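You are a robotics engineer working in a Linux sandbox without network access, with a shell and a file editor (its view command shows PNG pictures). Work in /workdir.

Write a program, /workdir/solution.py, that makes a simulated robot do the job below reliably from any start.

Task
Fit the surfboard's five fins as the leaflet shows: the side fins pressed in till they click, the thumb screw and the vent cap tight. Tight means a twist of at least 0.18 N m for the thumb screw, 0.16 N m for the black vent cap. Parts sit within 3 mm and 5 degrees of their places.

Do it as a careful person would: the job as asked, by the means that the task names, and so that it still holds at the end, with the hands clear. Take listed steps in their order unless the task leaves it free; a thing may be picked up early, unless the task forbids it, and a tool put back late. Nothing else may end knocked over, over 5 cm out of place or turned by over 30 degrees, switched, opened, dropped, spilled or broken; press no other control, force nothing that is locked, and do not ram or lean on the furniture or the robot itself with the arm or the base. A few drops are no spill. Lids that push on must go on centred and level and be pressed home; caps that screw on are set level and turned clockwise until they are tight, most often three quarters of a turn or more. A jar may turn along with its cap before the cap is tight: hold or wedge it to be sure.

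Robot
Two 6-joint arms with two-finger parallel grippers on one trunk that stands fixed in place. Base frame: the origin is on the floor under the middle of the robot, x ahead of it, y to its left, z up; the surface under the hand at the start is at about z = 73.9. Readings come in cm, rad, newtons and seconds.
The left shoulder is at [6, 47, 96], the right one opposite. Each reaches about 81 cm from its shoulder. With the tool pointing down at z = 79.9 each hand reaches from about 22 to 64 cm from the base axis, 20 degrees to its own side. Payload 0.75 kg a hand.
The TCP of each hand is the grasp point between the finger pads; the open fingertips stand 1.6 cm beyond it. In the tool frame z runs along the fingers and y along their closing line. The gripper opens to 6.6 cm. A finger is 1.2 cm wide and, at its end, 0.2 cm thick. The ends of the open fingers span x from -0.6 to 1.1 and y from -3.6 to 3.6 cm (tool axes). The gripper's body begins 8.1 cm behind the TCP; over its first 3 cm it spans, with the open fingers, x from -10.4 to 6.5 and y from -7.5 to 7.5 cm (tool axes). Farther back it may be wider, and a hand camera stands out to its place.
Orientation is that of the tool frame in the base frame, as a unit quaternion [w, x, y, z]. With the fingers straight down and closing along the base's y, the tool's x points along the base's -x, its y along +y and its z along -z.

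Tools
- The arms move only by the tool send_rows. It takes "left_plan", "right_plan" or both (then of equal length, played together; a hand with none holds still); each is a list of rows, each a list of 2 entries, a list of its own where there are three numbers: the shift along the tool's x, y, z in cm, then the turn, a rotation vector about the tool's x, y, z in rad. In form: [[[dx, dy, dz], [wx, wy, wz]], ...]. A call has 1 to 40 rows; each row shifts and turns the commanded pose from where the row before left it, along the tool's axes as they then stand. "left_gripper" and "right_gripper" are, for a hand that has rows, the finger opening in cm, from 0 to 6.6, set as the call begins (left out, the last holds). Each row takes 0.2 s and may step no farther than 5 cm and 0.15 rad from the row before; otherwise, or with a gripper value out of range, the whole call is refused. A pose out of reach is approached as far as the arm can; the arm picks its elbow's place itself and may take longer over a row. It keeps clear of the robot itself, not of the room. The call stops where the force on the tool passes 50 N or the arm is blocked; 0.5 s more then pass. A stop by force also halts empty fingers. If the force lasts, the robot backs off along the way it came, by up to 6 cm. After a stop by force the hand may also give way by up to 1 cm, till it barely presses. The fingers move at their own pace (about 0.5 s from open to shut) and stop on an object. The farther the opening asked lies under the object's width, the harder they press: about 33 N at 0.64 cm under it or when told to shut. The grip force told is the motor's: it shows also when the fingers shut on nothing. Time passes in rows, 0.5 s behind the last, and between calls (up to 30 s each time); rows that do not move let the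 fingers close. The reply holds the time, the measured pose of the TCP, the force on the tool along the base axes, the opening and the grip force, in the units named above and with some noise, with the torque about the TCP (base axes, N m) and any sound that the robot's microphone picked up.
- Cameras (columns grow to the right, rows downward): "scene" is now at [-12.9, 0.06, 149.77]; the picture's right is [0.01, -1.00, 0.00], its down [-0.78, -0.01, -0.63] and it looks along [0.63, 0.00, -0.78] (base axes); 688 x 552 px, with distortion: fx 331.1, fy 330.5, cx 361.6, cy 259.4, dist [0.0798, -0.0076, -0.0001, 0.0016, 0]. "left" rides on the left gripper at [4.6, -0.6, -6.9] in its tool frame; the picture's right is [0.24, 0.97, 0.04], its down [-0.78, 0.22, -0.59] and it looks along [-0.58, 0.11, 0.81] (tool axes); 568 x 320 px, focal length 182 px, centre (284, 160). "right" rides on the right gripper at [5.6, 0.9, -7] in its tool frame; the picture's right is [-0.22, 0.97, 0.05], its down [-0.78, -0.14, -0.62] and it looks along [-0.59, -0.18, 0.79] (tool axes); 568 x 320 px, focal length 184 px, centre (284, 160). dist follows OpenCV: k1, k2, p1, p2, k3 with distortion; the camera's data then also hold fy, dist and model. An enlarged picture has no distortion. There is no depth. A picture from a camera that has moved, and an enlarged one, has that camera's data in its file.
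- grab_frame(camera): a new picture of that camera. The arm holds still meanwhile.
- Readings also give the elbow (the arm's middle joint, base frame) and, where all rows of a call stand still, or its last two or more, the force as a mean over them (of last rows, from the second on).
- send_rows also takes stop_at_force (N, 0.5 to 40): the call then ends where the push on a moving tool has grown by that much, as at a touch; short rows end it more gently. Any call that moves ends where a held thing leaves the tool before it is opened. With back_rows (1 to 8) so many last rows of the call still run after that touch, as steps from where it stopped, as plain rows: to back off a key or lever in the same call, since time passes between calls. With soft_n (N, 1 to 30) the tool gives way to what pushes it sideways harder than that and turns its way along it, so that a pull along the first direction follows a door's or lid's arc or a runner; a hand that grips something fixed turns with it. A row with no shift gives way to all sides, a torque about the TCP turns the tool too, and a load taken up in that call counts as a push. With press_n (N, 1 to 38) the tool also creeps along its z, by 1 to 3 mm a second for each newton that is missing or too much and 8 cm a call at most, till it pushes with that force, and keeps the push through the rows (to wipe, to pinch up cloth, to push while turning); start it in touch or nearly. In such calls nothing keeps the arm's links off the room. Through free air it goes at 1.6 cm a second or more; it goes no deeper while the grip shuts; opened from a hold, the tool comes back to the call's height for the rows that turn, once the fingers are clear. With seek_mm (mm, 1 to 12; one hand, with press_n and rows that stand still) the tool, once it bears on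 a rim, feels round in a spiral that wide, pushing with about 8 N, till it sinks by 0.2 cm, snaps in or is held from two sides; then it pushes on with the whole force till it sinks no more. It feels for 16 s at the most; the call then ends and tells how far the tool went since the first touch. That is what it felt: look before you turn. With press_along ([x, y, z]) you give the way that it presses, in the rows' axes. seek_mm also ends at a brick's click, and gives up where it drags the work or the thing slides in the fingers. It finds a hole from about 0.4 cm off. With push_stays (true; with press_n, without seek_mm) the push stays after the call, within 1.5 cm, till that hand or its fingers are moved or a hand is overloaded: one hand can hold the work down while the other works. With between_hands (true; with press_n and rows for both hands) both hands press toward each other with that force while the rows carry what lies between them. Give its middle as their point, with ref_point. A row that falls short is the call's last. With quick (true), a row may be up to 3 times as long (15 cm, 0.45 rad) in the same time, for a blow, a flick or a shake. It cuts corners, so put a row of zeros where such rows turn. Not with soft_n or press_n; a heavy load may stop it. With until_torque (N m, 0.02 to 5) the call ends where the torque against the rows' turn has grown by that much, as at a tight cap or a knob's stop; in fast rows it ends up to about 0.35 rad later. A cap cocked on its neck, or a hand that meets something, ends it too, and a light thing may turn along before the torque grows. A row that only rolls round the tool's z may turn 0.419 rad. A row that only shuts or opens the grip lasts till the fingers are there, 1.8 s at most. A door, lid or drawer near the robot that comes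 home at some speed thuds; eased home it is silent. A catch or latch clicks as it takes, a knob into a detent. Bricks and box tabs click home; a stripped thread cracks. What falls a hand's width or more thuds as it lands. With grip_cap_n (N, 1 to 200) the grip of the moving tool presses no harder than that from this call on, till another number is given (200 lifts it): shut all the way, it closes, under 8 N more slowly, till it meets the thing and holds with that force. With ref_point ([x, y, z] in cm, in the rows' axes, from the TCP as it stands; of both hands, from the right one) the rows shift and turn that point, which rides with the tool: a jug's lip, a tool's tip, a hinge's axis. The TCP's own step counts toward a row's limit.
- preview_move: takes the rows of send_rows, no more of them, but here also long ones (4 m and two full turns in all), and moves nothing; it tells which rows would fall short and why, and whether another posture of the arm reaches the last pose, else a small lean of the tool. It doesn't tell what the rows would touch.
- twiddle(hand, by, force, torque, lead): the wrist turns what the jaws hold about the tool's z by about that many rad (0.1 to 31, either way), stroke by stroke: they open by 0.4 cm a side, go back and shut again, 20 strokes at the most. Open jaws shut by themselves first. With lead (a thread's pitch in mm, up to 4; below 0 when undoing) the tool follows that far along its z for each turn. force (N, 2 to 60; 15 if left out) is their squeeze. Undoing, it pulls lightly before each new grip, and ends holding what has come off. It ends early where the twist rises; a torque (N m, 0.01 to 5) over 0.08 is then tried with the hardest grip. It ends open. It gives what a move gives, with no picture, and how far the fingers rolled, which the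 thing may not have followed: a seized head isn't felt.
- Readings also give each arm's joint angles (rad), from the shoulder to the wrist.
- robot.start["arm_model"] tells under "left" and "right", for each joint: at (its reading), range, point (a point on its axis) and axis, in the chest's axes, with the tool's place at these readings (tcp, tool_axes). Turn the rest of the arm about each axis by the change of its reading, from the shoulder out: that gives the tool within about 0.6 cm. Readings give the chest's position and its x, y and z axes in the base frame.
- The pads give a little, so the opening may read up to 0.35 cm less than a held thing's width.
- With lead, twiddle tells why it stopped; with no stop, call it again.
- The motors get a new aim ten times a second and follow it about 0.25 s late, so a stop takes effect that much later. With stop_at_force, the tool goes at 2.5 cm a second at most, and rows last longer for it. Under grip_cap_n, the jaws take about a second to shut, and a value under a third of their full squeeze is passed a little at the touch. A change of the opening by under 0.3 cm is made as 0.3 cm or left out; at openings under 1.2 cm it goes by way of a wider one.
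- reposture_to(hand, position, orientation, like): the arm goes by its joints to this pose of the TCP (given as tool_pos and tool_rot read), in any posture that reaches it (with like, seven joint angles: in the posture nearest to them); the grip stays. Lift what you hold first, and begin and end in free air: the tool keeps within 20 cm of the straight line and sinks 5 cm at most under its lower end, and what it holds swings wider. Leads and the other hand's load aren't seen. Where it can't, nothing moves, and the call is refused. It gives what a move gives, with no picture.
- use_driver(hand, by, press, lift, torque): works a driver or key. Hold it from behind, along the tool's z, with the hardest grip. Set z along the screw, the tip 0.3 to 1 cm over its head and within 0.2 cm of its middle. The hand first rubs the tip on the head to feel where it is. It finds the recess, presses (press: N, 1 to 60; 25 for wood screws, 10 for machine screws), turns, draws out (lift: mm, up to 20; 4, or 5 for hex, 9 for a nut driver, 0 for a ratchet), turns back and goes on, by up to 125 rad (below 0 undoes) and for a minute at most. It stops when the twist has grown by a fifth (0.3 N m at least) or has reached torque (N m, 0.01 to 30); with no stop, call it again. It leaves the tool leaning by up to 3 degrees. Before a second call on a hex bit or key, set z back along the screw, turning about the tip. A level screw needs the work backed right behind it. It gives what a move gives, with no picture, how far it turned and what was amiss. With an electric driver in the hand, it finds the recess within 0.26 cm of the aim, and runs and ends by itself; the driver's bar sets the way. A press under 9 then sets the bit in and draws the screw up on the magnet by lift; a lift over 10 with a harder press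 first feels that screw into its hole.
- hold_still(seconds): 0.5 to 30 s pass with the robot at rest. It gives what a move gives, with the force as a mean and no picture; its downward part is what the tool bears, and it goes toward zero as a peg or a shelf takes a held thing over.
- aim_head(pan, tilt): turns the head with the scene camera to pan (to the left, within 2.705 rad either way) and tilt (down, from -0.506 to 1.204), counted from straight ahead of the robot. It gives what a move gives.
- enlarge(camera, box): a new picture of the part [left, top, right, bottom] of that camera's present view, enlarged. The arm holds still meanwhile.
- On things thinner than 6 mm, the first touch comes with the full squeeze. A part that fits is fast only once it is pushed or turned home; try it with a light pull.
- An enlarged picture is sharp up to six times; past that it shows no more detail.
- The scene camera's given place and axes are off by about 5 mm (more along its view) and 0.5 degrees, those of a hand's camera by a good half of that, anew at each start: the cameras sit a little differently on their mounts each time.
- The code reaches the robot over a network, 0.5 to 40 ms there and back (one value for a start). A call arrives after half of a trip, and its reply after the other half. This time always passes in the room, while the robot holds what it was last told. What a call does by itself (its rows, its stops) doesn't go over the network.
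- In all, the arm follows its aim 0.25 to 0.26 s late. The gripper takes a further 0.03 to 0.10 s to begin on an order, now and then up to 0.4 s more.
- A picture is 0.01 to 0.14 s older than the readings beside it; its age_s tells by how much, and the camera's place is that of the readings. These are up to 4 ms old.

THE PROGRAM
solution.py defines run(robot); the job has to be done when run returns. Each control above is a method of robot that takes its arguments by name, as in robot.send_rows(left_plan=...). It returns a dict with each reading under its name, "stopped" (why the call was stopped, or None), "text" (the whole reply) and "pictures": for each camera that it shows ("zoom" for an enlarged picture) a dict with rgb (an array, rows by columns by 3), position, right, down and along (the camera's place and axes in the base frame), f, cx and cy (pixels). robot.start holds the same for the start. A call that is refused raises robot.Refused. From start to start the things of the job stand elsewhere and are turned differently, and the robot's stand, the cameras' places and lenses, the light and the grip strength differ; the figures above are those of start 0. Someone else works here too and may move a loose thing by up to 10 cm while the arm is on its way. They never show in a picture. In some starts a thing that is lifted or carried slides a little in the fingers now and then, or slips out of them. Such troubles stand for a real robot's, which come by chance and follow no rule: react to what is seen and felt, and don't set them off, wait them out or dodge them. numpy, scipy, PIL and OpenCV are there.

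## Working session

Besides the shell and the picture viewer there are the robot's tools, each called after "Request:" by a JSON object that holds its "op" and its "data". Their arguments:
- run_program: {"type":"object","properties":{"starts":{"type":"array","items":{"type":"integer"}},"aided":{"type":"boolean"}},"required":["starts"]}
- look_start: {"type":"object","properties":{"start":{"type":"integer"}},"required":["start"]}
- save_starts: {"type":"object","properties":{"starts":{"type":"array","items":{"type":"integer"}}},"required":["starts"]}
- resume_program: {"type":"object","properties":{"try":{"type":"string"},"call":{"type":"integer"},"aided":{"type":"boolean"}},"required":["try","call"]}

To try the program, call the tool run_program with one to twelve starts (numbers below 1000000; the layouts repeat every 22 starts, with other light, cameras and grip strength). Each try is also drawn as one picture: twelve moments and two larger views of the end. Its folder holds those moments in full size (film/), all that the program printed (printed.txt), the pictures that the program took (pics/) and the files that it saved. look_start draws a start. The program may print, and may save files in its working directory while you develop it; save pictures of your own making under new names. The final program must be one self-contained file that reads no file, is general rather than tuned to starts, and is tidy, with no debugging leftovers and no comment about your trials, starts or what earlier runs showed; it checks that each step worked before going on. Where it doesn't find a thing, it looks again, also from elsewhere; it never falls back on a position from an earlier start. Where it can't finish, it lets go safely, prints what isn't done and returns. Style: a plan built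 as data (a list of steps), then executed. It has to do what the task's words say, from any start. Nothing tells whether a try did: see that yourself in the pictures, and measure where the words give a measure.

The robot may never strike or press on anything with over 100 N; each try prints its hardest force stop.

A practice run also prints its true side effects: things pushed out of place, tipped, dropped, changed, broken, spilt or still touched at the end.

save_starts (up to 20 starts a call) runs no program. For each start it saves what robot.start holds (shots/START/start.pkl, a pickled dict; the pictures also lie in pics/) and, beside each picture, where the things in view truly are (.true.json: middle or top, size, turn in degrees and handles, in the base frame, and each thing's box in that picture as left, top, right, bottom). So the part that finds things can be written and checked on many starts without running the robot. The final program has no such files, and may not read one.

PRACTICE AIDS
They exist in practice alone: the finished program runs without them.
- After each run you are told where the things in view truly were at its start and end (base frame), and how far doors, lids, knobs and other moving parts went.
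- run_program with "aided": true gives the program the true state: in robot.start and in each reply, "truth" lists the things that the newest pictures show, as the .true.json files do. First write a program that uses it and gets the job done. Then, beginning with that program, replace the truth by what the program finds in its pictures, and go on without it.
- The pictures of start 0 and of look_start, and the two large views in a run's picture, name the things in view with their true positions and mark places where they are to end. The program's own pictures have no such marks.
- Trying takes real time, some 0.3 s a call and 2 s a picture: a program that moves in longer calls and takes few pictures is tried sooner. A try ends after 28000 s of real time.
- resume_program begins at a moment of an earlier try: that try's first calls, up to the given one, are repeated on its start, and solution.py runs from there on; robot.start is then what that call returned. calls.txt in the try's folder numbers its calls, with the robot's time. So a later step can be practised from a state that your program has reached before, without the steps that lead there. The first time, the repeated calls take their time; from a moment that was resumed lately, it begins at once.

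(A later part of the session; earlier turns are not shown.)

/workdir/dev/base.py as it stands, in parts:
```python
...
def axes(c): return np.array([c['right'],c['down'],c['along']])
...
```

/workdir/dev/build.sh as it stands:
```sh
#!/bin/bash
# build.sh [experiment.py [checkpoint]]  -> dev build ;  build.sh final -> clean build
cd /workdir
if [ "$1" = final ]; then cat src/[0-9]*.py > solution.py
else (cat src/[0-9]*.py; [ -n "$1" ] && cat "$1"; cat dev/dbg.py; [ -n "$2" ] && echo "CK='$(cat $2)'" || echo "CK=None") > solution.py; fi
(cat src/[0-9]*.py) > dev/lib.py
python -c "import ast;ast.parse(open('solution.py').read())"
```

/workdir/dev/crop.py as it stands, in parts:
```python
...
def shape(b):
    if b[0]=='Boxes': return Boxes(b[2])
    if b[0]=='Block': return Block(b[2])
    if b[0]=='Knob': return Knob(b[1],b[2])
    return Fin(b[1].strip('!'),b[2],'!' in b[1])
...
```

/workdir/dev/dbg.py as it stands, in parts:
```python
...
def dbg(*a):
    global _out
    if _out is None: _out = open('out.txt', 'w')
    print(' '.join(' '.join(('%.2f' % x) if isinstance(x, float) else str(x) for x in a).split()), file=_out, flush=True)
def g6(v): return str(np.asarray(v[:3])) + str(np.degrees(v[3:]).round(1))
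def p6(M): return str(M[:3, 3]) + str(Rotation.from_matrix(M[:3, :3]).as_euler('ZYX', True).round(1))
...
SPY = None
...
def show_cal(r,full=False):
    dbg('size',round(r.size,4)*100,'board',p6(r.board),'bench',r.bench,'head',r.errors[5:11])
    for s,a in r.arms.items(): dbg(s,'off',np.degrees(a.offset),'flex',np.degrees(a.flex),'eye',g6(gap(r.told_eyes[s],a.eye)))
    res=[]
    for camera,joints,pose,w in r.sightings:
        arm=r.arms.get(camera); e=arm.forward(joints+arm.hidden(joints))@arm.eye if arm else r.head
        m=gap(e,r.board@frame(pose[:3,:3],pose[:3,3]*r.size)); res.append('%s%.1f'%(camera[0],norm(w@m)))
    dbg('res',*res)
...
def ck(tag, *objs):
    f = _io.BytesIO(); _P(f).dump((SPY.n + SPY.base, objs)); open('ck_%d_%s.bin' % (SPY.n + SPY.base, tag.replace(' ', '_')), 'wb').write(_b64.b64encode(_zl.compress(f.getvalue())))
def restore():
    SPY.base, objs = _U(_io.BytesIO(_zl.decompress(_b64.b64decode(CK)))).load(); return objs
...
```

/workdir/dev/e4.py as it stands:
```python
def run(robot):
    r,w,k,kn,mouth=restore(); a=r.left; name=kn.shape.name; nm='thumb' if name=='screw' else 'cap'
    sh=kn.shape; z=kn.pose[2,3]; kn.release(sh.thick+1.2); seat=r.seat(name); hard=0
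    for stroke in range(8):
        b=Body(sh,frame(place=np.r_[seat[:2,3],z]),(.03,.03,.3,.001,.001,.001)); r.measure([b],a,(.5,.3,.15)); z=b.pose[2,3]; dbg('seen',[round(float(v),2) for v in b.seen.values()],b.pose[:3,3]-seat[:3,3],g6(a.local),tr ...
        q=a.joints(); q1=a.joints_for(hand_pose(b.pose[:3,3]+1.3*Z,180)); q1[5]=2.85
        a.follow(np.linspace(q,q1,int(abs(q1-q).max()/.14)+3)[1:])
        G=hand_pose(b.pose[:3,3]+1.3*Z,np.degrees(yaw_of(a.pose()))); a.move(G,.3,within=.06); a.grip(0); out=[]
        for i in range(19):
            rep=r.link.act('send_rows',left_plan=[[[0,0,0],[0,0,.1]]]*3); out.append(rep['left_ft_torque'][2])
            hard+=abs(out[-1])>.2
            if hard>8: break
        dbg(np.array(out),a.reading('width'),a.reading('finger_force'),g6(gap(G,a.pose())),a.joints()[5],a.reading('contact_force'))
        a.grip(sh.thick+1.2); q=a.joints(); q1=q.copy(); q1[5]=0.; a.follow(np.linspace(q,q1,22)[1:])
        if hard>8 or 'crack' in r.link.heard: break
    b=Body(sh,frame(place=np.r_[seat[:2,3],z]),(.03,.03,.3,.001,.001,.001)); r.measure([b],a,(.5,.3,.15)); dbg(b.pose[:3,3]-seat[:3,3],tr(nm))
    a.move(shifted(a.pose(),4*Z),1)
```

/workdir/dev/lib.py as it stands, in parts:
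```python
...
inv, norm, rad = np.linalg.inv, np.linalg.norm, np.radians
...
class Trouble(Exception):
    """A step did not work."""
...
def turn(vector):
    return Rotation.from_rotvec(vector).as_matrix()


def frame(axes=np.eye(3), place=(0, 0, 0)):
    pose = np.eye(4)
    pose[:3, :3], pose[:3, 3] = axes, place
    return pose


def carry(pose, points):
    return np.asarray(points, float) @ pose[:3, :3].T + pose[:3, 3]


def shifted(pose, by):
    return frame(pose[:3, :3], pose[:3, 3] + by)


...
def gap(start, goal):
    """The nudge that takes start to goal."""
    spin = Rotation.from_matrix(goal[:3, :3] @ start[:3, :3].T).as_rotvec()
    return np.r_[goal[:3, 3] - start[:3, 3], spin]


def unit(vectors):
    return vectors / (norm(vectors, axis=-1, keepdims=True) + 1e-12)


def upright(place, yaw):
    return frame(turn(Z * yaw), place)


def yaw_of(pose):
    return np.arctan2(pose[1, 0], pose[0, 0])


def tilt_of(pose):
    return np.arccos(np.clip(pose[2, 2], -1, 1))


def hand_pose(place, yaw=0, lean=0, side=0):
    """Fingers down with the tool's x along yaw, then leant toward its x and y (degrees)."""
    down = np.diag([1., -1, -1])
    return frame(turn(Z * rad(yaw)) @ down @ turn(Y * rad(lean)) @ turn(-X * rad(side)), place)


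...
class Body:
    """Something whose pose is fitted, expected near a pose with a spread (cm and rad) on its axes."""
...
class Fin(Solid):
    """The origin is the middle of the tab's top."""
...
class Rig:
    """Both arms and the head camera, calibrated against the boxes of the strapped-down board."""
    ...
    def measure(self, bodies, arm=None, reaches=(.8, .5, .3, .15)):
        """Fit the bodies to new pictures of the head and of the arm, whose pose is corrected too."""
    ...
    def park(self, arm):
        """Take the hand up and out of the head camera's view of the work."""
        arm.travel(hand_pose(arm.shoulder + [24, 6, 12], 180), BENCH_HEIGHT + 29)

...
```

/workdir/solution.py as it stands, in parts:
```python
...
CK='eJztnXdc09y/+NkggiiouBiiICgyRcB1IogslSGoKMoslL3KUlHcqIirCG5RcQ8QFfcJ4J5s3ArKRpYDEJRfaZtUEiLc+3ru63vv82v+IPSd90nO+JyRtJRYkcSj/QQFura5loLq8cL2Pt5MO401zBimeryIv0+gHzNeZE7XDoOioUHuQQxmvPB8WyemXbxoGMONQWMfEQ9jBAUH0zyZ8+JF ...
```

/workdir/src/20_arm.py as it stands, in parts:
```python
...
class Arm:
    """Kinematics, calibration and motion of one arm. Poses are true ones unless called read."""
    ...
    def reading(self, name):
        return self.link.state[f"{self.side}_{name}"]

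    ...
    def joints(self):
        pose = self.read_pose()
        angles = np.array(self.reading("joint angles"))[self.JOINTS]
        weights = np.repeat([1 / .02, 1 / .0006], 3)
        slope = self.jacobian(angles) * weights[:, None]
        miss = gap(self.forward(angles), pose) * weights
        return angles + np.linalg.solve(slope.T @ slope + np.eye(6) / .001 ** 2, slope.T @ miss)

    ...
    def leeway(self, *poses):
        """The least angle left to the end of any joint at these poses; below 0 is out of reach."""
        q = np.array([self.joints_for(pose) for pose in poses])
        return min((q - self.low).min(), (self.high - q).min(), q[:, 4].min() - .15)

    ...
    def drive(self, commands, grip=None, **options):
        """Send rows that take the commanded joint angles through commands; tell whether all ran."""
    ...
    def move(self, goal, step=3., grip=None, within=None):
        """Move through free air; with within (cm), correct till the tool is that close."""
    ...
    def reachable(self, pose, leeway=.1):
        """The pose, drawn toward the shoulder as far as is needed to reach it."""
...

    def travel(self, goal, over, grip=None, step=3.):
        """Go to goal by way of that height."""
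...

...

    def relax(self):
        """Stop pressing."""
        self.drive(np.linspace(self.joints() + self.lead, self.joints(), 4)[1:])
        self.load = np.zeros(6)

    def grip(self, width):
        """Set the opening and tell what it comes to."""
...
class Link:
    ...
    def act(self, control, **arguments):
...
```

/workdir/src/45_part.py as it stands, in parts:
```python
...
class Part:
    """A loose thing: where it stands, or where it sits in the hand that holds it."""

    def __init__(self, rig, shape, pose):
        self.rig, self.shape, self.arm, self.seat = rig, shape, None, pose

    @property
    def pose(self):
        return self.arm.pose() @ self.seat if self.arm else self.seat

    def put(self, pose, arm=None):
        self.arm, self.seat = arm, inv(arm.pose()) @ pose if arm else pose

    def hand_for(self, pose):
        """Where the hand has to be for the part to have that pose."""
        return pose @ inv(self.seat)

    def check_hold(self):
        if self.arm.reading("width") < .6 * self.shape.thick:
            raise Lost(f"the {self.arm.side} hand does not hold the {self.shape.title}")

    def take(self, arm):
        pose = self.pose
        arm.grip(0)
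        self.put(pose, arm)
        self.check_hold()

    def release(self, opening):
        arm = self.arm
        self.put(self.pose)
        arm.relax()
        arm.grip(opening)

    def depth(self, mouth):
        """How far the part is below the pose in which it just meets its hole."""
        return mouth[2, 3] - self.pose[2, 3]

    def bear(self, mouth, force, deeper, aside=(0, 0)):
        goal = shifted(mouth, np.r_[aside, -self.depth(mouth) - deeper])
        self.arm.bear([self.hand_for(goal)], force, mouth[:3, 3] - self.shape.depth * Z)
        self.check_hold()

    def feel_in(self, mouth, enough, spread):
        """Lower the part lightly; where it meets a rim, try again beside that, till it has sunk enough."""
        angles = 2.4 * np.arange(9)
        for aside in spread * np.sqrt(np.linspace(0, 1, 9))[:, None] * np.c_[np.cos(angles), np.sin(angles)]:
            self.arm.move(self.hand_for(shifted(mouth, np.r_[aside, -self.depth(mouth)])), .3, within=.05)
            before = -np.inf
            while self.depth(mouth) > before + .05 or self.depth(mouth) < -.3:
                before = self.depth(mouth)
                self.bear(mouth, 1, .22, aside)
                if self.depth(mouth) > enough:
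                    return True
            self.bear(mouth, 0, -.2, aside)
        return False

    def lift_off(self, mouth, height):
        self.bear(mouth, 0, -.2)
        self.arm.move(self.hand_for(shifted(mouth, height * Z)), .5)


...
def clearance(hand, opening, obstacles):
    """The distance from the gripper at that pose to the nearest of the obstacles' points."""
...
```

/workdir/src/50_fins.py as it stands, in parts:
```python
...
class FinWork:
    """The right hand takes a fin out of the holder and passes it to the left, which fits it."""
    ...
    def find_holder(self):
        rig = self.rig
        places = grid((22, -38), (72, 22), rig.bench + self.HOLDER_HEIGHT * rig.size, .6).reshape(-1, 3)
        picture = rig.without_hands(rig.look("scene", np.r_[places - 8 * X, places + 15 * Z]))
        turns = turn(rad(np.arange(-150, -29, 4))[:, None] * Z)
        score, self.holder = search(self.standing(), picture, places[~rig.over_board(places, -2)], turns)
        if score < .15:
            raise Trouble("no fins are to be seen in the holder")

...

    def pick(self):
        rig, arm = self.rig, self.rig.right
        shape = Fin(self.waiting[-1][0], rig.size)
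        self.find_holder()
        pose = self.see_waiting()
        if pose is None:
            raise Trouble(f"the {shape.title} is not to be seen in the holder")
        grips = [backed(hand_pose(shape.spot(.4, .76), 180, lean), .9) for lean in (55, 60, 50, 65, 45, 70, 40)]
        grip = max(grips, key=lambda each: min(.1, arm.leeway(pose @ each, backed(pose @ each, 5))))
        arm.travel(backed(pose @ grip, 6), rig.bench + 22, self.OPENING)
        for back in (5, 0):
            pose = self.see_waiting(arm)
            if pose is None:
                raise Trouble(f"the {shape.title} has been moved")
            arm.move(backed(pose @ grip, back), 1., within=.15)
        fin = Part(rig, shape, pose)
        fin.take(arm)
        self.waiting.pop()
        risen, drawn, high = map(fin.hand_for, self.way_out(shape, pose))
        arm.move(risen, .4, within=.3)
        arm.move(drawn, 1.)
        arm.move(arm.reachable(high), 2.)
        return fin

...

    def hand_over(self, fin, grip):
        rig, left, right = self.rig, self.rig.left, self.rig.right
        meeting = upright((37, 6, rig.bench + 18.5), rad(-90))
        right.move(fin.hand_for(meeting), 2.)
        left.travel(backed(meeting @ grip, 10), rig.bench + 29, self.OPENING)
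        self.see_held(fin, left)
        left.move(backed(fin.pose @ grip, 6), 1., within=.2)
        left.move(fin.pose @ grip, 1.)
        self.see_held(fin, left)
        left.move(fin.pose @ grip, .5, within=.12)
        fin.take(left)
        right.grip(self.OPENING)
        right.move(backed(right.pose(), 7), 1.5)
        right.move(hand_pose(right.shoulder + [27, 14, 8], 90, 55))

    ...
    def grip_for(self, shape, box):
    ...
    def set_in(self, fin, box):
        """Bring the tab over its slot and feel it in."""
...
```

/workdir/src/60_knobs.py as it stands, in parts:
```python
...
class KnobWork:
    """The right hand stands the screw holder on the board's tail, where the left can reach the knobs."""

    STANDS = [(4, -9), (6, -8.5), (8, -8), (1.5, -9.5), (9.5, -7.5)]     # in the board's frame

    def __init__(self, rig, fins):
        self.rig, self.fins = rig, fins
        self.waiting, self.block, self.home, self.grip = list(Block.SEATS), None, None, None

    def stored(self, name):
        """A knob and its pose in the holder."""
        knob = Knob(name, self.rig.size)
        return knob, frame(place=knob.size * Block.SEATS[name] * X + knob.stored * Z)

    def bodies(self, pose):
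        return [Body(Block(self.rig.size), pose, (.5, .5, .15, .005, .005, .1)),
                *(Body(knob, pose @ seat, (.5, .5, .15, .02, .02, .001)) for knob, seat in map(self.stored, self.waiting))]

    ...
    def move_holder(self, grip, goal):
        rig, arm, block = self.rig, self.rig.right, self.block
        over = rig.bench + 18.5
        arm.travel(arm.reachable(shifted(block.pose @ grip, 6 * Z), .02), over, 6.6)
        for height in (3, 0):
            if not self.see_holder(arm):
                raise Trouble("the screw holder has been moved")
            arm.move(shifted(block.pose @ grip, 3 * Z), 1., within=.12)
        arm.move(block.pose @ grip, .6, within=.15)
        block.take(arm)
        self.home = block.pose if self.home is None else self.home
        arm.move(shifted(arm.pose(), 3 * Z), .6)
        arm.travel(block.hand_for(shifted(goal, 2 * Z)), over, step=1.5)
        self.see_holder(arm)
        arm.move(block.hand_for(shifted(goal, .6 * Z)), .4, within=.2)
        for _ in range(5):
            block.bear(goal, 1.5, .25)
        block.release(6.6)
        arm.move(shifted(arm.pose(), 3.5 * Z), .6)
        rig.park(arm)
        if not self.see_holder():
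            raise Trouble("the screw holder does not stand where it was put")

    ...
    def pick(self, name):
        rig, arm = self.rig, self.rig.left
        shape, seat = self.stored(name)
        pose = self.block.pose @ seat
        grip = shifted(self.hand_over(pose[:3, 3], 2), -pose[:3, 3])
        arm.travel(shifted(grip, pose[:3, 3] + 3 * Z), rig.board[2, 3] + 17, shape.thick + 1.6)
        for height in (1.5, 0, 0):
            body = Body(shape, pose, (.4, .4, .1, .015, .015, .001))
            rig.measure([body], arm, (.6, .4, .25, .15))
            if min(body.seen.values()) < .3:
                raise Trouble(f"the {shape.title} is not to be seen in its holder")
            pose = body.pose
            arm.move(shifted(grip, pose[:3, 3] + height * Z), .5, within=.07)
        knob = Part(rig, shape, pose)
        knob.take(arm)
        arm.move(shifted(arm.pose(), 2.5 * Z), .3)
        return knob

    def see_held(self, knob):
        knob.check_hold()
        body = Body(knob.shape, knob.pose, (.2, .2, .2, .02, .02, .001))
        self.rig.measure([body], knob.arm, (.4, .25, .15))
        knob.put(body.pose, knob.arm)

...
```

Request:
{"op": "resume_program", "data": {"try": "013_start15", "call": 329, "aided": true}}

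```text
start 15: the program ran to its end; ended at 671 s after 221 calls; force stops 0; side effects: none; picture: runs/015_start15/film.png
truly, at the start (base frame, cm): red centre fin middle [62.3, -9.8, 82.3], turned -102.0 degrees; orange fin middle [38.6, -6.8, 81.3], turned -102.0 degrees; orange fin middle [44.3, -8.0, 81.3], turned -102.0 degrees; yellow fin middle [50.1, -9.0, 80.0], turned -102.0 degrees; yellow fin middle [55.7, -10.2, 80.0], turned -102.0 degrees; thumb screw middle [43.0, -26.0, 76.6], turned 43.0 degrees; black vent cap middle [48.3, -23.8, 76.6], turned -30.0 degrees; screw holder middle [45.7, -24.9, 75.3], turned -68.0 degrees; fin holder middle [50.3, -8.0, 75.4], turned -102.0 degrees
truly, at the end (base frame, cm): red centre fin middle [55.0, 18.5, 88.5], turned -93.0 degrees; orange fin middle [38.6, -6.8, 81.3], turned -102.0 degrees; orange fin middle [44.3, -8.0, 81.3], turned -102.0 degrees; yellow fin middle [50.1, -9.0, 80.0], turned -102.0 degrees; yellow fin middle [55.7, -10.2, 80.0], turned -102.0 degrees; thumb screw middle [55.5, 27.4, 83.4], turned 20.0 degrees; black vent cap middle [47.4, 12.0, 85.4], turned 35.0 degrees; screw holder middle [47.2, 9.2, 84.0], turned -3.0 degrees; fin holder middle [50.3, -8.0, 75.4], turned -102.0 degrees
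```

```bash
cd /workdir; cat runs/015*/out.txt | cut -c1-250
```

```text
seen [0.78, 0.75] [-0. -0. 1.95] [-0.07 0.02 0.09][-0.2 -0. -0.1] [([55.5, 27.4, 83.9], 149.0, 0, [82.4, 85.5])]
[ 0.05 0.04 0.01 0.04 -0.01 -0.03 0. 0.04 0.02 -0.01 0.01 0.03 -0.02 0.01 -0.02 0.01 0.03 0. 0.01] 2.24 30.70 [-0.03 -0. -0.04][ 0.2 0.1 33.8] -2.84 [-2.9, 1.0, 5.8]
seen [0.59, 0.82] [-0.01 0. 1.87] [-0.08 -0. 0.12][-0.1 0. -0.2] [([55.5, 27.4, 83.8], -177.0, 0, [82.3, 85.4])]
[ 0.04 0.05 0.03 -0.01 0.01 0.01 0.04 -0.01 0.05 0.04 0.04 0.01 0. 0. 0.01 0.04 0. -0.05 0.04] 2.24 30.90 [ 0.01 -0. -0.11][ 0.1 0.3 33.8] -2.84 [-1.6, 0.5, -0.9]
seen [0.56, 0.78] [-0. 0. 1.79] [-0.07 -0. 0.1 ][-0.1 0.1 -0.2] [([55.5, 27.4, 83.8], -143.0, 0, [82.2, 85.3])]
[ 0. 0.04 0.06 0.02 0.05 0.04 0.05 0.05 0.02 -0.01 0.05 0.05 0.02 0.04 0.06 0.01 0.06 0.04 0.06] 2.24 31.50 [-0. -0.01 -0.16][-0. -0.1 34. ] -2.84 [0.1, -0.2, 3.2]
seen [0.52, 0.76] [-0. -0. 1.73] [-0.08 -0.01 0.11][-0.1 0.1 -0.2] [([55.5, 27.4, 83.7], -109.0, 0, [82.1, 85.2])]
[ 0.04 0.02 0.07 0.07 0.04 0.02 0.03 -0.04 0.05 0.09 0.03 0.05 0.04 0.05 0.03 0.02 -0.01 0.02 0.03] 2.24 31.20 [-0.06 -0.04 -0.13][ 0.2 0.1 34. ] -2.84 [-1.3, 0.6, 0.3]
seen [0.61, 0.76] [-0. 0. 1.67] [-0.08 -0. 0.1 ][-0.1 0.1 -0.2] [([55.5, 27.4, 83.6], -74.0, 0, [82.1, 85.2])]
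[ 0. -0.01 0.03 0.03 0.05 0.05 0.04 0.02 -0.01 0.07 0.05 0.05 0.02 0.02 0.06 0.05 0.03 0.03 0.01] 2.24 30.80 [-0.02 -0.02 -0.09][ 0.1 -0. 33.8] -2.84 [-0.9, -0.1, -0.1]
seen [0.56, 0.8] [-0.01 0. 1.59] [-0.07 0. 0.1 ][-0.1 0.2 -0.1] [([55.5, 27.4, 83.6], -40.0, 0, [82.0, 85.1])]
[0. 0.03 0.03 0. 0.02 0.1 0.03 0.01 0.05 0. 0.08 0.05 0.01 0.05 0. 0.04 0.04 0.03 0.05] 2.24 30.60 [-0.05 0.02 -0.14][ 0.2 0.3 33.8] -2.84 [-3.5, 2.1, 0.0]
seen [0.59, 0.84] [-0.01 0.01 1.54] [-0.08 0. 0.1 ][-0.1 0.2 -0.2] [([55.5, 27.4, 83.5], -6.0, 0, [81.9, 85.0])]
[0.05 0.03 0.08 0.02 0.03 0.03 0.03 0. 0.05 0.08 0.06 0.03 0.03 0.02 0.01 0. 0.01 0.19 0.26] 2.21 31.40 [ 0.13 -0.04 -0.14][-0. -0. 35.6] -2.81 [-2.3, 0.1, 1.4]
seen [0.67, 0.8] [-0. 0.01 1.48] [-0.07 -0.02 0.12][-0.1 0.1 -0.1] [([55.5, 27.4, 83.4], 36.0, 0, [81.9, 85.0])]
[0.37 0.36 0.33 0.3 0.25 0.36 0.35 0.35] 2.24 30.80 [ 0.04 -0.01 -0.05][ -0.3 -0.3 -135.1] 0.49 [-0.7, -0.7, 3.6]
[-0. 0. 1.47] [([55.5, 27.4, 83.4], 20.0, 0, [81.9, 85.0])]
cpu 2.33
```

```bash
cd /workdir; sed -i 's/for i in range(19):/for i in range(56):/; s/\[0,0,.1\]\]\]\*3)/[0,0,.1]]]+[Arm.STILL]*4)/; s/hard>8/hard>16/g' dev/e4.py; dev/build.sh dev/e4.py runs/013_start15/ck_595*
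```

```text
(no output)
```

Request:
{"op": "resume_program", "data": {"try": "013_start15", "call": 595, "aided": true}}

```text
start 15: the program ran to its end; ended at 1099 s after 270 calls; force stops 0; side effects: fin screw was turned back after it was tightened; picture: runs/016_start15/film.png
truly, at the start (base frame, cm): red centre fin middle [62.3, -9.8, 82.3], turned -102.0 degrees; orange fin middle [38.6, -6.8, 81.3], turned -102.0 degrees; orange fin middle [44.3, -8.0, 81.3], turned -102.0 degrees; yellow fin middle [50.1, -9.0, 80.0], turned -102.0 degrees; yellow fin middle [55.7, -10.2, 80.0], turned -102.0 degrees; thumb screw middle [43.0, -26.0, 76.6], turned 43.0 degrees; black vent cap middle [48.3, -23.8, 76.6], turned -30.0 degrees; screw holder middle [45.7, -24.9, 75.3], turned -68.0 degrees; fin holder middle [50.3, -8.0, 75.4], turned -102.0 degrees
truly, at the end (base frame, cm): red centre fin middle [55.0, 18.5, 88.5], turned -93.0 degrees; orange fin middle [38.6, -6.8, 81.3], turned -102.0 degrees; orange fin middle [44.3, -8.0, 81.3], turned -102.0 degrees; yellow fin middle [50.1, -9.0, 80.0], turned -102.0 degrees; yellow fin middle [55.7, -10.2, 80.0], turned -102.0 degrees; thumb screw middle [55.5, 27.4, 83.9], turned 76.0 degrees; black vent cap middle [56.1, 40.4, 83.1], turned -40.0 degrees; screw holder middle [47.1, 9.4, 84.0], turned -2.0 degrees
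```

```bash
cd /workdir; cat runs/016*/out.txt | cut -c1-420
```

```text
seen [0.56, 0.67] [ 0. -0. 1.21] [-0.02 -0.1 0.08][-0. 0. -0.1] [([56.1, 40.4, 83.5], 36.0, 0, [82.3, 84.8])]
[ 0.04 0.03 0.03 0.03 0.04 0.06 0.06 0.06 0.01 0.03 0.04 0.04 0.02 0.07 0.04 0.03 0.03 0.01 0.02 0.01 -0.03 0.01 0.02 0.01 0.03 0.05 0. 0.02 0.03 0.04 0.01 0. 0.03 0.02 0.01 0.01 0.05 0.01 0.02 -0.02 -0.01 0.01 0.03 0. 0.01 -0.01 0.04 0.01 0.04 0.05 0.04 0.02 0.02 0.03 0.01 0.05] 2.51 31.40 [-0.05 -0.08 -0.15][ 0.2 0.5 39.5] -2.74 [-3.9, 1.3, -0.8]
seen [0.36, 0.67] [-0. -0. 1.1] [-0.04 -0.05 0.07][-0. 0.1 -0.1] [([56.1, 40.4, 83.4], 76.0, 0, [82.1, 84.7])]
[ 0.05 0.07 0.02 0.02 0.06 0.03 0.07 0.01 -0.02 0.04 0.03 0.01 0.03 0.04 0.05 0.02 -0.01 0.05 0.02 0. 0.04 0.06 0.01 -0.01 -0.01 0.04 0.02 0.01 0.02 0.01 0.04 0.03 0.03 0.02 -0.01 0.01 0.04 0.02 0.03 0.02 0.03 0.03 0.05 0.03 0.05 0.04 0.03 0.02 0.01 0.03 0.06 0.06 0.03 0.04 0.01 0.03] 2.51 31.00 [-0.11 -0. -0.2 ][ 0.3 0.6 39.7] -2.73 [-3.1, -0.6, 3.0]
seen [0.44, 0.78] [-0.01 0.01 0.96] [-0.02 -0.06 0.05][ 0. 0.1 -0.1] [([56.1, 40.4, 83.3], 115.0, 0, [82.0, 84.5])]
[ 0.06 0.04 0.05 0.03 0. 0.02 0. 0. 0. 0.04 0.03 0.05 0. 0.04 0.01 0.04 0. 0.02 0.04 0.01 0.03 0.06 0.07 0.05 0.05 0.01 0.03 0.03 0.04 0.07 -0.01 0. 0.04 0.03 0.02 0.07 0.03 0.02 0.03 0.07 0.03 -0.02 0.05 -0.04 0.02 0.03 0.04 0.03 0.03 0.02 0.03 0.06 0. 0.06 0.04 0.02] 2.51 31.20 [ 0.04 0. -0.22][ 0.3 0.4 39.4] -2.74 [-5.4, 0.2, -0.3]
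seen [0.44, 0.72] [-0. 0. 0.82] [-0.03 -0.04 0.05][ 0. 0.1 -0.1] [([56.1, 40.4, 83.1], 154.0, 0, [81.9, 84.4])]
[ 0.05 0.06 0.01 0.01 0.02 0.03 0.07 0.01 0.02 0.01 0.09 0.01 0.03 0.03 0.04 0.02 0.02 0.01 0.07 0.02 0.08 0.01 0. 0.04 0.01 0.02 -0.02 0. -0.01 0.05 0.08 0.14 0.14 0.17 0.48 0.47 0.59 0.46 0.48 0.59 0.51 0.44 0.53 0.35 0.43 0.29 0.2 0.29 0.45 0.34 0.31 0.36] 1.78 30.90 [ 0.92 0.78 -0.11][-1. -1.5 65.3] -2.31 [17.1, -1.7, -3.8]
[-0. 0.01 0.74] [([56.1, 40.4, 83.1], -40.0, 0, [81.8, 84.3])]
cpu 2.17
```

```bash
cd /workdir && python - <<'E'
p='/workdir/src/45_part.py'; s=open(p).read()
a=s.index('    def feel_in'); b=s.index('    def lift_off')
s=s[:a]+'''    def sink(self, mouth, enough, aside=(0, 0)):
        """Lower the part lightly till it rests on something; tell whether it has sunk enough first."""
        force = 0
        for _ in range(16):
            before = self.depth(mouth)
            self.bear(mouth, force, .25, aside)
            if self.depth(mouth) > enough:
                return True
            if self.depth(mouth) < before + .08:
                force += 2.5
                if force > 5 or self.arm.reading("contact_force")[2] > 5:
                    break
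        return False

    def feel_in(self, mouth, enough, spread):
        """Lower the part into its hole; where it meets the rim, try again beside that."""
        angles = 2.4 * np.arange(8)
        for aside in spread * np.linspace(0, 1, 8)[:, None] * np.c_[np.cos(angles), np.sin(angles)]:
            self.arm.move(self.hand_for(shifted(mouth, np.r_[aside, -self.depth(mouth)])), .3, within=.07)
            if self.sink(mouth, enough, aside):
                return True
            self.bear(mouth, 0, -.25, aside)
        return False

'''+s[b:]
open(p,'w').write(s)

p='/workdir/src/20_arm.py'; s=open(p).read()
s=s.replace('''    def relax(self):''','''    def roll_to(self, angle, step=.14, **options):
        """Turn the last joint alone."""
        start = self.joints() + self.lead
        count = int(abs(angle - start[5]) / step) + 1
        return self.drive(np.linspace(start, np.r_[start[:5], angle], count + 1)[1:], **options)

    def twist(self):
        """The torque against a clockwise turn, as a mean of several readings."""
        return np.mean([self.link.act("hold_still", seconds=.5)[f"{self.side}_ft_torque"][2] for _ in range(4)])

    def relax(self):''')
open(p,'w').write(s)

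p='/workdir/src/50_fins.py'; s=open(p).read()
s=s.rstrip('\n')+'''

    @property
    def clicked(self):
        return "snap" in self.rig.link.heard or "click" in self.rig.link.heard

    def let_stand(self, fin, box):
        """Let go of the fin in its slot; one that leans is nudged upright with the open fingers."""
        arm, seat = self.rig.left, self.rig.seat(box)
        hand, leans = arm.pose(), tilt_of(fin.pose) > .03
        between = carry(shifted(seat, (fin.pose - seat)[2, 3] * Z) @ inv(fin.seat), Z)
        fin.release(1.7)
        if leans:
            turns = (turn(seat[:3, 0] * more) @ hand[:3, :3] for more in rad(np.arange(0, 15, .5)))
            goals = (frame(axes, between - axes[:, 2]) for axes in turns)
            arm.move(next((goal for goal in goals if arm.leeway(goal, shifted(goal, .4 * seat[:3, 1])) > 0), hand), .2, within=.12)
        arm.grip(self.OPENING)
        back = np.cross(seat[:3, 1], np.cross(seat[:3, 1], arm.pose()[:3, 2]))
        arm.move(arm.reachable(shifted(arm.pose(), 7 * back), 0), 1.)

    def see_fitted(self, name, box):
        """The pose of the fin that stands in the box."""
        body = Body(Fin(name, self.rig.size, True), self.rig.seat(box), (.1, .03, .5, .03, .05, .01))
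        self.rig.measure([body], None, (1.2, .8, .5, .3, .15))
        if body.seen["scene"] < .35:
            raise Trouble(f"the {body.shape.title} does not stand in its box")
        self.fitted[box] = body.shape, body.pose
        return body.pose

    def press_on_top(self, shape, box, forces):
        """Press the fin down with the shut fingers on its edge above the tab, till it clicks."""
        arm, seat, spot = self.rig.left, self.rig.seat(box), shape.spot(.14, .805)
        hands = [seat @ hand_pose(spot, -90, -lean) @ frame(place=(-.3, 0, -1.65)) for lean in range(40)]
        hand = max(hands, key=lambda each: min(.08, arm.leeway(shifted(each, seat[:3, 1] / 2), shifted(each, 3 * Z))))
        arm.travel(shifted(hand, 3 * Z), hand[2, 3] + 5, 0)
        arm.move(shifted(hand, .9 * Z), .5, within=.08)
        for force in (0, 0, 1, 2, *forces):
            if not self.clicked:
                arm.bear([shifted(hand, (arm.pose()[2, 3] - hand[2, 3] - .2) * Z)], force, carry(seat, spot))
        arm.relax()
        arm.move(shifted(hand, 3 * Z), 1.)

    def fit(self, box):
        rig, fin = self.rig, self.pick()
        self.hand_over(fin, self.grip_for(fin.shape, box))
        rig.link.heard.clear()
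        mouth = self.set_in(fin, box)
        fin.sink(mouth, fin.shape.depth + .2)
        for force in (5,) if box == "centre" or tilt_of(mouth) > .03 else (5, 10, 15, 20):
            if not self.clicked:
                fin.bear(mouth, force, .1)
        self.let_stand(fin, box)
        if box != "centre" and not self.clicked:
            self.press_on_top(fin.shape, box, range(5, 41, 5))
        rig.park(rig.left)
        miss = gap(rig.seat(box), self.see_fitted(fin.shape.name, box))
        if norm(miss[:3]) > .3 or norm(miss[3:]) > rad(4) or not (self.clicked or box == "centre"):
            raise Trouble(f"the {fin.shape.title} is not home")


'''
open(p,'w').write(s)

p='/workdir/src/60_knobs.py'; s=open(p).read()
a=s.index('    def hand_over'); b=s.index('    def pick')
s=s[:a]+'''    def hand_round(self, place, rise):
        """The upright left hand round a knob there, clear of the fins, with both cameras' views apart."""
        arm, obstacles = self.rig.left, self.obstacles()
        to_head = unit(self.rig.head[:3, 3] - place)
        sight = KDTree(place + np.arange(3, 25, .5)[:, None] * to_head)

        def merit(hand):
            hands = hand, shifted(hand, rise * Z)
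            apart = norm(unit((hand @ arm.eye)[:3, 3] - place) - to_head)
            return (min(2, 20 * arm.leeway(*hands), clearance(hand, 4.5, obstacles))
                    + .3 * min(clearance(each, 3, sight) for each in hands) + .6 * min(apart, .8))

        return max((hand_pose(place + self.REACH * Z, yaw) for yaw in range(0, 360, 10)), key=merit)

'''+s[b:]
s=s.replace('self.hand_over(','self.hand_round(')
s=s.replace('''     # in the board's frame
''','''     # in the board's frame
    REACH = 1.25        # of a held knob's middle beyond the TCP
''')
s=s.replace('''        for _ in range(5):
            block.bear(goal, 1.5, .25)
        block.release(6.6)
''','''        block.sink(goal, .8)
        block.release(6.6)
        block.put(upright(np.r_[block.pose[:2, 3], goal[2, 3]], yaw_of(block.pose)))
''')
s=s.replace("(.5, .5, .15, .005, .005, .1)","(.5, .5, .05, .005, .005, .1)")
s=s.replace('''            body = Body(shape, pose, (.4, .4, .1, .015, .015, .001))''','''            body = Body(shape, pose, (.4, .4, .05, .01, .01, .001))''')
s=s.replace('''        knob.take(arm)
''','''        knob.take(arm)
        self.waiting.remove(name)
''')
s=s.replace('''(.2, .2, .2, .02, .02, .001))
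        self.rig.measure([body], knob.arm, (.4, .25, .15))''','''(.2, .2, .2, .02, .02, .001))
        self.rig.measure([body], knob.arm, (.6, .4, .25, .15))''')
s=s.rstrip('\n')+'''

    def see_set(self, shape, height):
        """Where the knob is that stands in its hole, at about that height."""
        body = Body(shape, frame(place=np.r_[self.rig.seat(shape.name)[:2, 3], height]), (.03, .03, .3, .001, .001, .001))
        self.rig.measure([body], self.rig.left, (.5, .3, .15))
        if max(body.seen.values()) < .4:
            raise Trouble(f"the {shape.title} does not stand in its hole")
        return body.pose[:3, 3]

    def stroke(self, torque):
        """Turn the held knob clockwise, to the wrist's end or that torque; tell the greatest one felt."""
        arm, felt, resisted = self.rig.left, 0, 0
        end = arm.low[5] + .05
        while arm.joints()[5] > end + .06 and felt < torque and resisted < 20:
            if arm.reading("ft_torque")[2] < .09:
                arm.roll_to(end, .1, until_torque=.09)
            else:
                arm.roll_to(arm.joints()[5] + arm.lead[5] - .06)
            felt, resisted = max(felt, arm.twist()), resisted + 1
        return felt

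    def tighten(self, shape, height, torque):
        """Screw the knob down stroke by stroke; the torque read has the wrist's friction in it."""
        arm, felt = self.rig.left, []
        looking = arm.joints()[5]
        for _ in range(16):
            place = self.see_set(shape, height)
            arm.roll_to(arm.high[5] - .08)
            arm.move(hand_pose(place + self.REACH * Z, np.degrees(yaw_of(arm.pose()))), .3, within=.06)
            knob = Part(self.rig, shape, frame(place=place))
            knob.take(arm)
            felt.append(self.stroke(torque + .1))
            knob.release(shape.thick + 1.3)
            if felt[-1] > torque + .1 or sum(each > torque + .05 for each in felt) > 2:
                return arm.move(shifted(arm.pose(), 4 * Z), 1.)
            arm.roll_to(looking)
            height = place[2] - .1
        raise Trouble(f"the {shape.title} does not come tight")

    def fit(self, name, torque):
        knob = self.pick(name)
        mouth = self.set_in(knob)
        knob.sink(mouth, 1.6)
        knob.release(knob.shape.thick + 1.3)
        self.tighten(knob.shape, knob.pose[2, 3], torque)
        self.rig.park(self.rig.left)


'''
s=s.replace('''        rig = self.rig
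        self.find_holder()
''','''        rig = self.rig
        rig.park(rig.right)
        self.find_holder()
''')
open(p,'w').write(s)
open('/workdir/src/70_plan.py','w').write('''# ---------------------------------------------------------------- the job

def make_plan(rig, fins, knobs):
    """The steps in the leaflet's order: what each is called, what does it, and with which arguments."""
    return [
        ("find the board", rig.find_board, ()),
        ("calibrate the left arm", rig.calibrate, ("left",)),
        ("calibrate the right arm", rig.calibrate, ("right",)),
        ("fit the red centre fin", fins.fit, ("centre",)),
        ("bring the screw holder within reach", knobs.fetch_holder, ()),
        ("screw the thumb screw tight", knobs.fit, ("screw", .18)),
        ("screw the vent cap tight", knobs.fit, ("vent", .16)),
        ("put the screw holder back", knobs.return_holder, ()),
        ("click in the far yellow fin", fins.fit, ("far rear",)),
        ("click in the near yellow fin", fins.fit, ("near rear",)),
        ("click in the far orange fin", fins.fit, ("far front",)),
        ("click in the near orange fin", fins.fit, ("near front",)),
    ]


def run(robot):
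    rig = Rig(robot)
    fins = FinWork(rig)
    plan = make_plan(rig, fins, KnobWork(rig, fins))
    for number, (_, action, arguments) in enumerate(plan):
        try:
            action(*arguments)
        except (Trouble, robot.Refused) as trouble:
            print(f"Stopped: {trouble}. Not done: {'; '.join(step[0] for step in plan[number:])}.")
            return
    print("All five fins are fitted, and the thumb screw and the vent cap are tight.")
''')
open('/workdir/dev/e5.py','w').write('''

def _wrap(cls,name,after):
    f=getattr(cls,name)
    def g(s,*a,**k):
        v=f(s,*a,**k); after(s,v,*a,**k); return v
    setattr(cls,name,g)
_wrap(Part,'bear',lambda s,v,mouth,force,deeper,aside=(0,0): dbg('#%d'%SPY.n,'f',force,np.array(aside) if any(aside) else '',g6(gap(mouth,s.pose)),'F',np.round(s.arm.reading('contact_force')).astype(int)))
_wrap(Part,'sink',lambda s,v,mouth,*a: dbg('sink',s.shape.name,v,s.depth(mouth)))
_wrap(Part,'take',lambda s,v,arm: dbg('take #%d'%SPY.n,s.shape.name,arm.side,p6(s.seat),arm.reading('width')))
_wrap(Arm,'twist',lambda s,v: dbg('twist',s.joints()[5],v))
_wrap(KnobWork,'stroke',lambda s,v,t: dbg('stroke',v))
_wrap(KnobWork,'see_held',lambda s,v,kn: dbg('held #%d'%SPY.n,p6(kn.seat),'local',g6(kn.arm.local),'yaw',np.degrees(yaw_of(kn.arm.pose()))))
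_wrap(FinWork,'see_held',lambda s,v,fin,arm: dbg('held #%d'%SPY.n,p6(inv(fin.seat)),'local',g6(arm.local)))
_wrap(FinWork,'set_in',lambda s,v,fin,box: dbg('in',box,'tilt',np.degrees(tilt_of(v))))
_wrap(FinWork,'see_fitted',lambda s,v,name,box: dbg('final',box,g6(gap(frame(),inv(s.rig.seat(box))@v))))
_pt=FinWork.press_on_top
def _press(s,*a):
    b=Arm.bear
    def bb(arm,goals,force,point): b(arm,goals,force,point); dbg('top',force,(arm.pose()@frame(place=(.3,0,1.65)))[:3,3]-point,arm.reading('contact_force'))
    Arm.bear=bb
    try: _pt(s,*a)
    finally: Arm.bear=b
FinWork.press_on_top=_press
def run(robot):
    if CK: r,w,k,first=restore()
    else: r=Rig(robot); w=FinWork(r); k=KnobWork(r,w); first=0
    for i,(title,action,args) in list(enumerate(make_plan(r,w,k)))[first:]:
        if i>2: ck(title[-22:],r,w,k,i)
        dbg('STEP #%d'%SPY.n,title); action(*args)
        if i==2: show_cal(r)
    dbg('DONE')
''')
E
dev/build.sh dev/e5.py
```

```text
(no output)
```

Request:
{"op": "run_program", "data": {"starts": [1,2,3,4], "aided": true}}

```text
start 1: the program ran to its end; ended at 1782 s after 1511 calls; force stops 0; side effects: the hand isn't clear of fin screw; picture: runs/017_start1/film.png
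truly, at the start (base frame, cm): red centre fin middle [54.8, -4.9, 81.4], turned -89.0 degrees; orange fin middle [31.9, -7.3, 80.4], turned -89.0 degrees; orange fin middle [37.5, -7.2, 80.4], turned -89.0 degrees; yellow fin middle [43.1, -6.8, 79.2], turned -89.0 degrees; yellow fin middle [48.8, -6.7, 79.2], turned -89.0 degrees; thumb screw middle [48.5, -23.2, 75.9], turned -1.0 degrees; black vent cap middle [53.1, -20.0, 75.9], turned 69.0 degrees; fin holder middle [43.1, -5.9, 74.7], turned -89.0 degrees; screw holder middle [50.8, -21.6, 74.6], turned -55.0 degrees
truly, at the end (base frame, cm): red centre fin middle [49.1, 21.1, 87.4], turned -87.0 degrees; orange fin middle [31.9, -7.4, 80.4], turned -89.0 degrees; orange fin middle [37.5, -7.3, 80.4], turned -89.0 degrees; yellow fin middle [43.1, -6.9, 79.2], turned -89.0 degrees; yellow fin middle [48.8, -6.8, 79.2], turned -89.0 degrees; thumb screw middle [48.7, 29.7, 82.5], turned 140.0 degrees; black vent cap middle [42.3, 14.1, 84.3], turned 127.0 degrees; screw holder middle [42.4, 11.3, 83.0], turned 3.0 degrees; fin holder middle [43.1, -5.9, 74.7], turned -89.0 degrees
Traceback (most recent call last):
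  File "solution.py", line 1460, in run
    try: _run(SPY)
         ~~~~^^^^^
  File "solution.py", line 1408, in run
    dbg('STEP #%d'%SPY.n,title); action(*args)
                                 ~~~~~~^^^^^^^
  File "solution.py", line 1344, in fit
    self.tighten(knob.shape, knob.pose[2, 3], torque)
    ~~~~~~~~~~~~^^^^^^^^^^^^^^^^^^^^^^^^^^^^^^^^^^^^^
  File "solution.py", line 1337, in tighten
    raise Trouble(f"the {shape.title} does not come tight")
<run_path>.Trouble: the thumb screw does not come tight

start 2: the program ran to its end; ended at 337 s after 266 calls; force stops 0; side effects: fin screw is still touched; picture: runs/017_start2/film.png
truly, at the start (base frame, cm): red centre fin middle [60.5, -6.5, 82.2], turned -86.0 degrees; orange fin middle [37.5, -10.0, 81.2], turned -86.0 degrees; orange fin middle [43.2, -9.7, 81.2], turned -86.0 degrees; yellow fin middle [48.8, -9.0, 80.0], turned -87.0 degrees; yellow fin middle [54.5, -8.6, 80.0], turned -86.0 degrees; thumb screw middle [37.4, -24.3, 76.7], turned -58.0 degrees; black vent cap middle [42.7, -26.5, 76.7], turned -79.0 degrees; screw holder middle [40.1, -25.4, 75.4], turned -113.0 degrees; fin holder middle [48.7, -8.1, 75.5], turned -86.0 degrees
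truly, at the end (base frame, cm): red centre fin middle [49.4, 19.7, 88.3], turned -89.0 degrees; orange fin middle [37.5, -10.0, 81.2], turned -86.0 degrees; orange fin middle [43.2, -9.7, 81.2], turned -86.0 degrees; yellow fin middle [48.8, -9.0, 80.0], turned -87.0 degrees; yellow fin middle [54.5, -8.7, 80.0], turned -86.0 degrees; thumb screw middle [49.2, 28.3, 83.8], turned 8.0 degrees; black vent cap middle [41.1, 17.7, 85.2], turned 36.0 degrees; screw holder middle [41.2, 14.9, 83.9], turned 2.0 degrees; fin holder middle [48.7, -8.1, 75.5], turned -86.0 degrees
      ~~~~~~~~~^^^^^^^^^^^^^^^^^^^^^^
  File "solution.py", line 1384, in g
    v=f(s,*a,**k); after(s,v,*a,**k); return v
  File "solution.py", line 935, in sink
    self.bear(mouth, force, .25, aside)
    ~~~~~~~~~^^^^^^^^^^^^^^^^^^^^^^^^^^
  File "solution.py", line 1384, in g
    v=f(s,*a,**k); after(s,v,*a,**k); return v
  File "solution.py", line 928, in bear
    self.check_hold()
    ~~~~~~~~~~~~~~~^^
  File "solution.py", line 907, in check_hold
    raise Lost(f"the {self.arm.side} hand does not hold the {self.shape.title}")
<run_path>.Lost: the left hand does not hold the thumb screw

start 3: the program ran to its end; ended at 1821 s after 1527 calls; force stops 0; side effects: the hand isn't clear of fin screw; picture: runs/017_start3/film.png
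truly, at the start (base frame, cm): red centre fin middle [59.4, -8.5, 82.2], turned -94.0 degrees; orange fin middle [34.5, -8.8, 81.2], turned -94.0 degrees; orange fin middle [40.6, -9.2, 81.2], turned -94.0 degrees; yellow fin middle [46.6, -9.4, 79.8], turned -94.0 degrees; yellow fin middle [52.7, -9.8, 79.8], turned -94.0 degrees; thumb screw middle [32.6, -23.1, 76.3], turned -63.0 degrees; black vent cap middle [38.5, -24.4, 76.3], turned -124.0 degrees; screw holder middle [35.6, -23.7, 74.9], turned -102.0 degrees; fin holder middle [46.7, -8.4, 75.0], turned -94.0 degrees
truly, at the end (base frame, cm): red centre fin middle [52.7, 16.2, 88.7], turned -93.0 degrees; orange fin middle [34.5, -8.8, 81.2], turned -94.0 degrees; orange fin middle [40.6, -9.3, 81.2], turned -94.0 degrees; yellow fin middle [46.6, -9.4, 79.8], turned -94.0 degrees; yellow fin middle [52.7, -9.9, 79.8], turned -94.0 degrees; thumb screw middle [53.1, 25.4, 83.4], turned -149.0 degrees; black vent cap middle [44.1, 12.8, 85.4], turned -25.0 degrees; screw holder middle [43.8, 9.8, 84.0], turned -4.0 degrees; fin holder middle [46.7, -8.4, 75.0], turned -94.0 degrees
Traceback (most recent call last):
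  File "solution.py", line 1460, in run
    try: _run(SPY)
         ~~~~^^^^^
  File "solution.py", line 1408, in run
    dbg('STEP #%d'%SPY.n,title); action(*args)
                                 ~~~~~~^^^^^^^
  File "solution.py", line 1344, in fit
    self.tighten(knob.shape, knob.pose[2, 3], torque)
    ~~~~~~~~~~~~^^^^^^^^^^^^^^^^^^^^^^^^^^^^^^^^^^^^^
  File "solution.py", line 1337, in tighten
    raise Trouble(f"the {shape.title} does not come tight")
<run_path>.Trouble: the thumb screw does not come tight

start 4: the program ran to its end; ended at 133 s after 69 calls; force stops 0; side effects: none; picture: runs/017_start4/film.png
truly, at the start (base frame, cm): red centre fin middle [59.9, -1.1, 81.7], turned -70.0 degrees; orange fin middle [37.1, -11.6, 80.7], turned -70.0 degrees; orange fin middle [42.9, -9.5, 80.7], turned -70.0 degrees; yellow fin middle [48.5, -7.2, 79.3], turned -70.0 degrees; yellow fin middle [54.3, -5.1, 79.3], turned -70.0 degrees; thumb screw middle [42.1, -28.6, 75.7], turned -75.0 degrees; black vent cap middle [48.1, -29.6, 75.7], turned 87.0 degrees; fin holder middle [48.2, -6.2, 74.4], turned -70.0 degrees; screw holder middle [45.1, -29.1, 74.3], turned -100.0 degrees
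truly, at the end (base frame, cm): red centre fin middle [59.9, -1.1, 81.7], turned -70.0 degrees; orange fin middle [37.1, -11.6, 80.7], turned -70.0 degrees; orange fin middle [42.9, -9.5, 80.7], turned -70.0 degrees; yellow fin middle [48.5, -7.2, 79.3], turned -70.0 degrees; yellow fin middle [54.3, -5.1, 79.3], turned -70.0 degrees; thumb screw middle [42.1, -28.6, 75.7], turned -75.0 degrees; black vent cap middle [48.1, -29.6, 75.7], turned 87.0 degrees; fin holder middle [48.2, -6.2, 74.4], turned -70.0 degrees; leaflet middle [82.3, -17.4, 86.6], turned -91.0 degrees; screw holder middle [45.1, -29.1, 74.3], turned -100.0 degrees
(*args)
                                 ~~~~~~^^^^^^^
  File "solution.py", line 1134, in fit
    rig, fin = self.rig, self.pick()
                         ~~~~~~~~~^^
  File "solution.py", line 1028, in pick
    fin.take(arm)
    ~~~~~~~~^^^^^
  File "solution.py", line 1384, in g
    v=f(s,*a,**k); after(s,v,*a,**k); return v
  File "solution.py", line 913, in take
    self.check_hold()
    ~~~~~~~~~~~~~~~^^
  File "solution.py", line 907, in check_hold
    raise Lost(f"the {self.arm.side} hand does not hold the {self.shape.title}")
<run_path>.Lost: the right hand does not hold the red fin
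```

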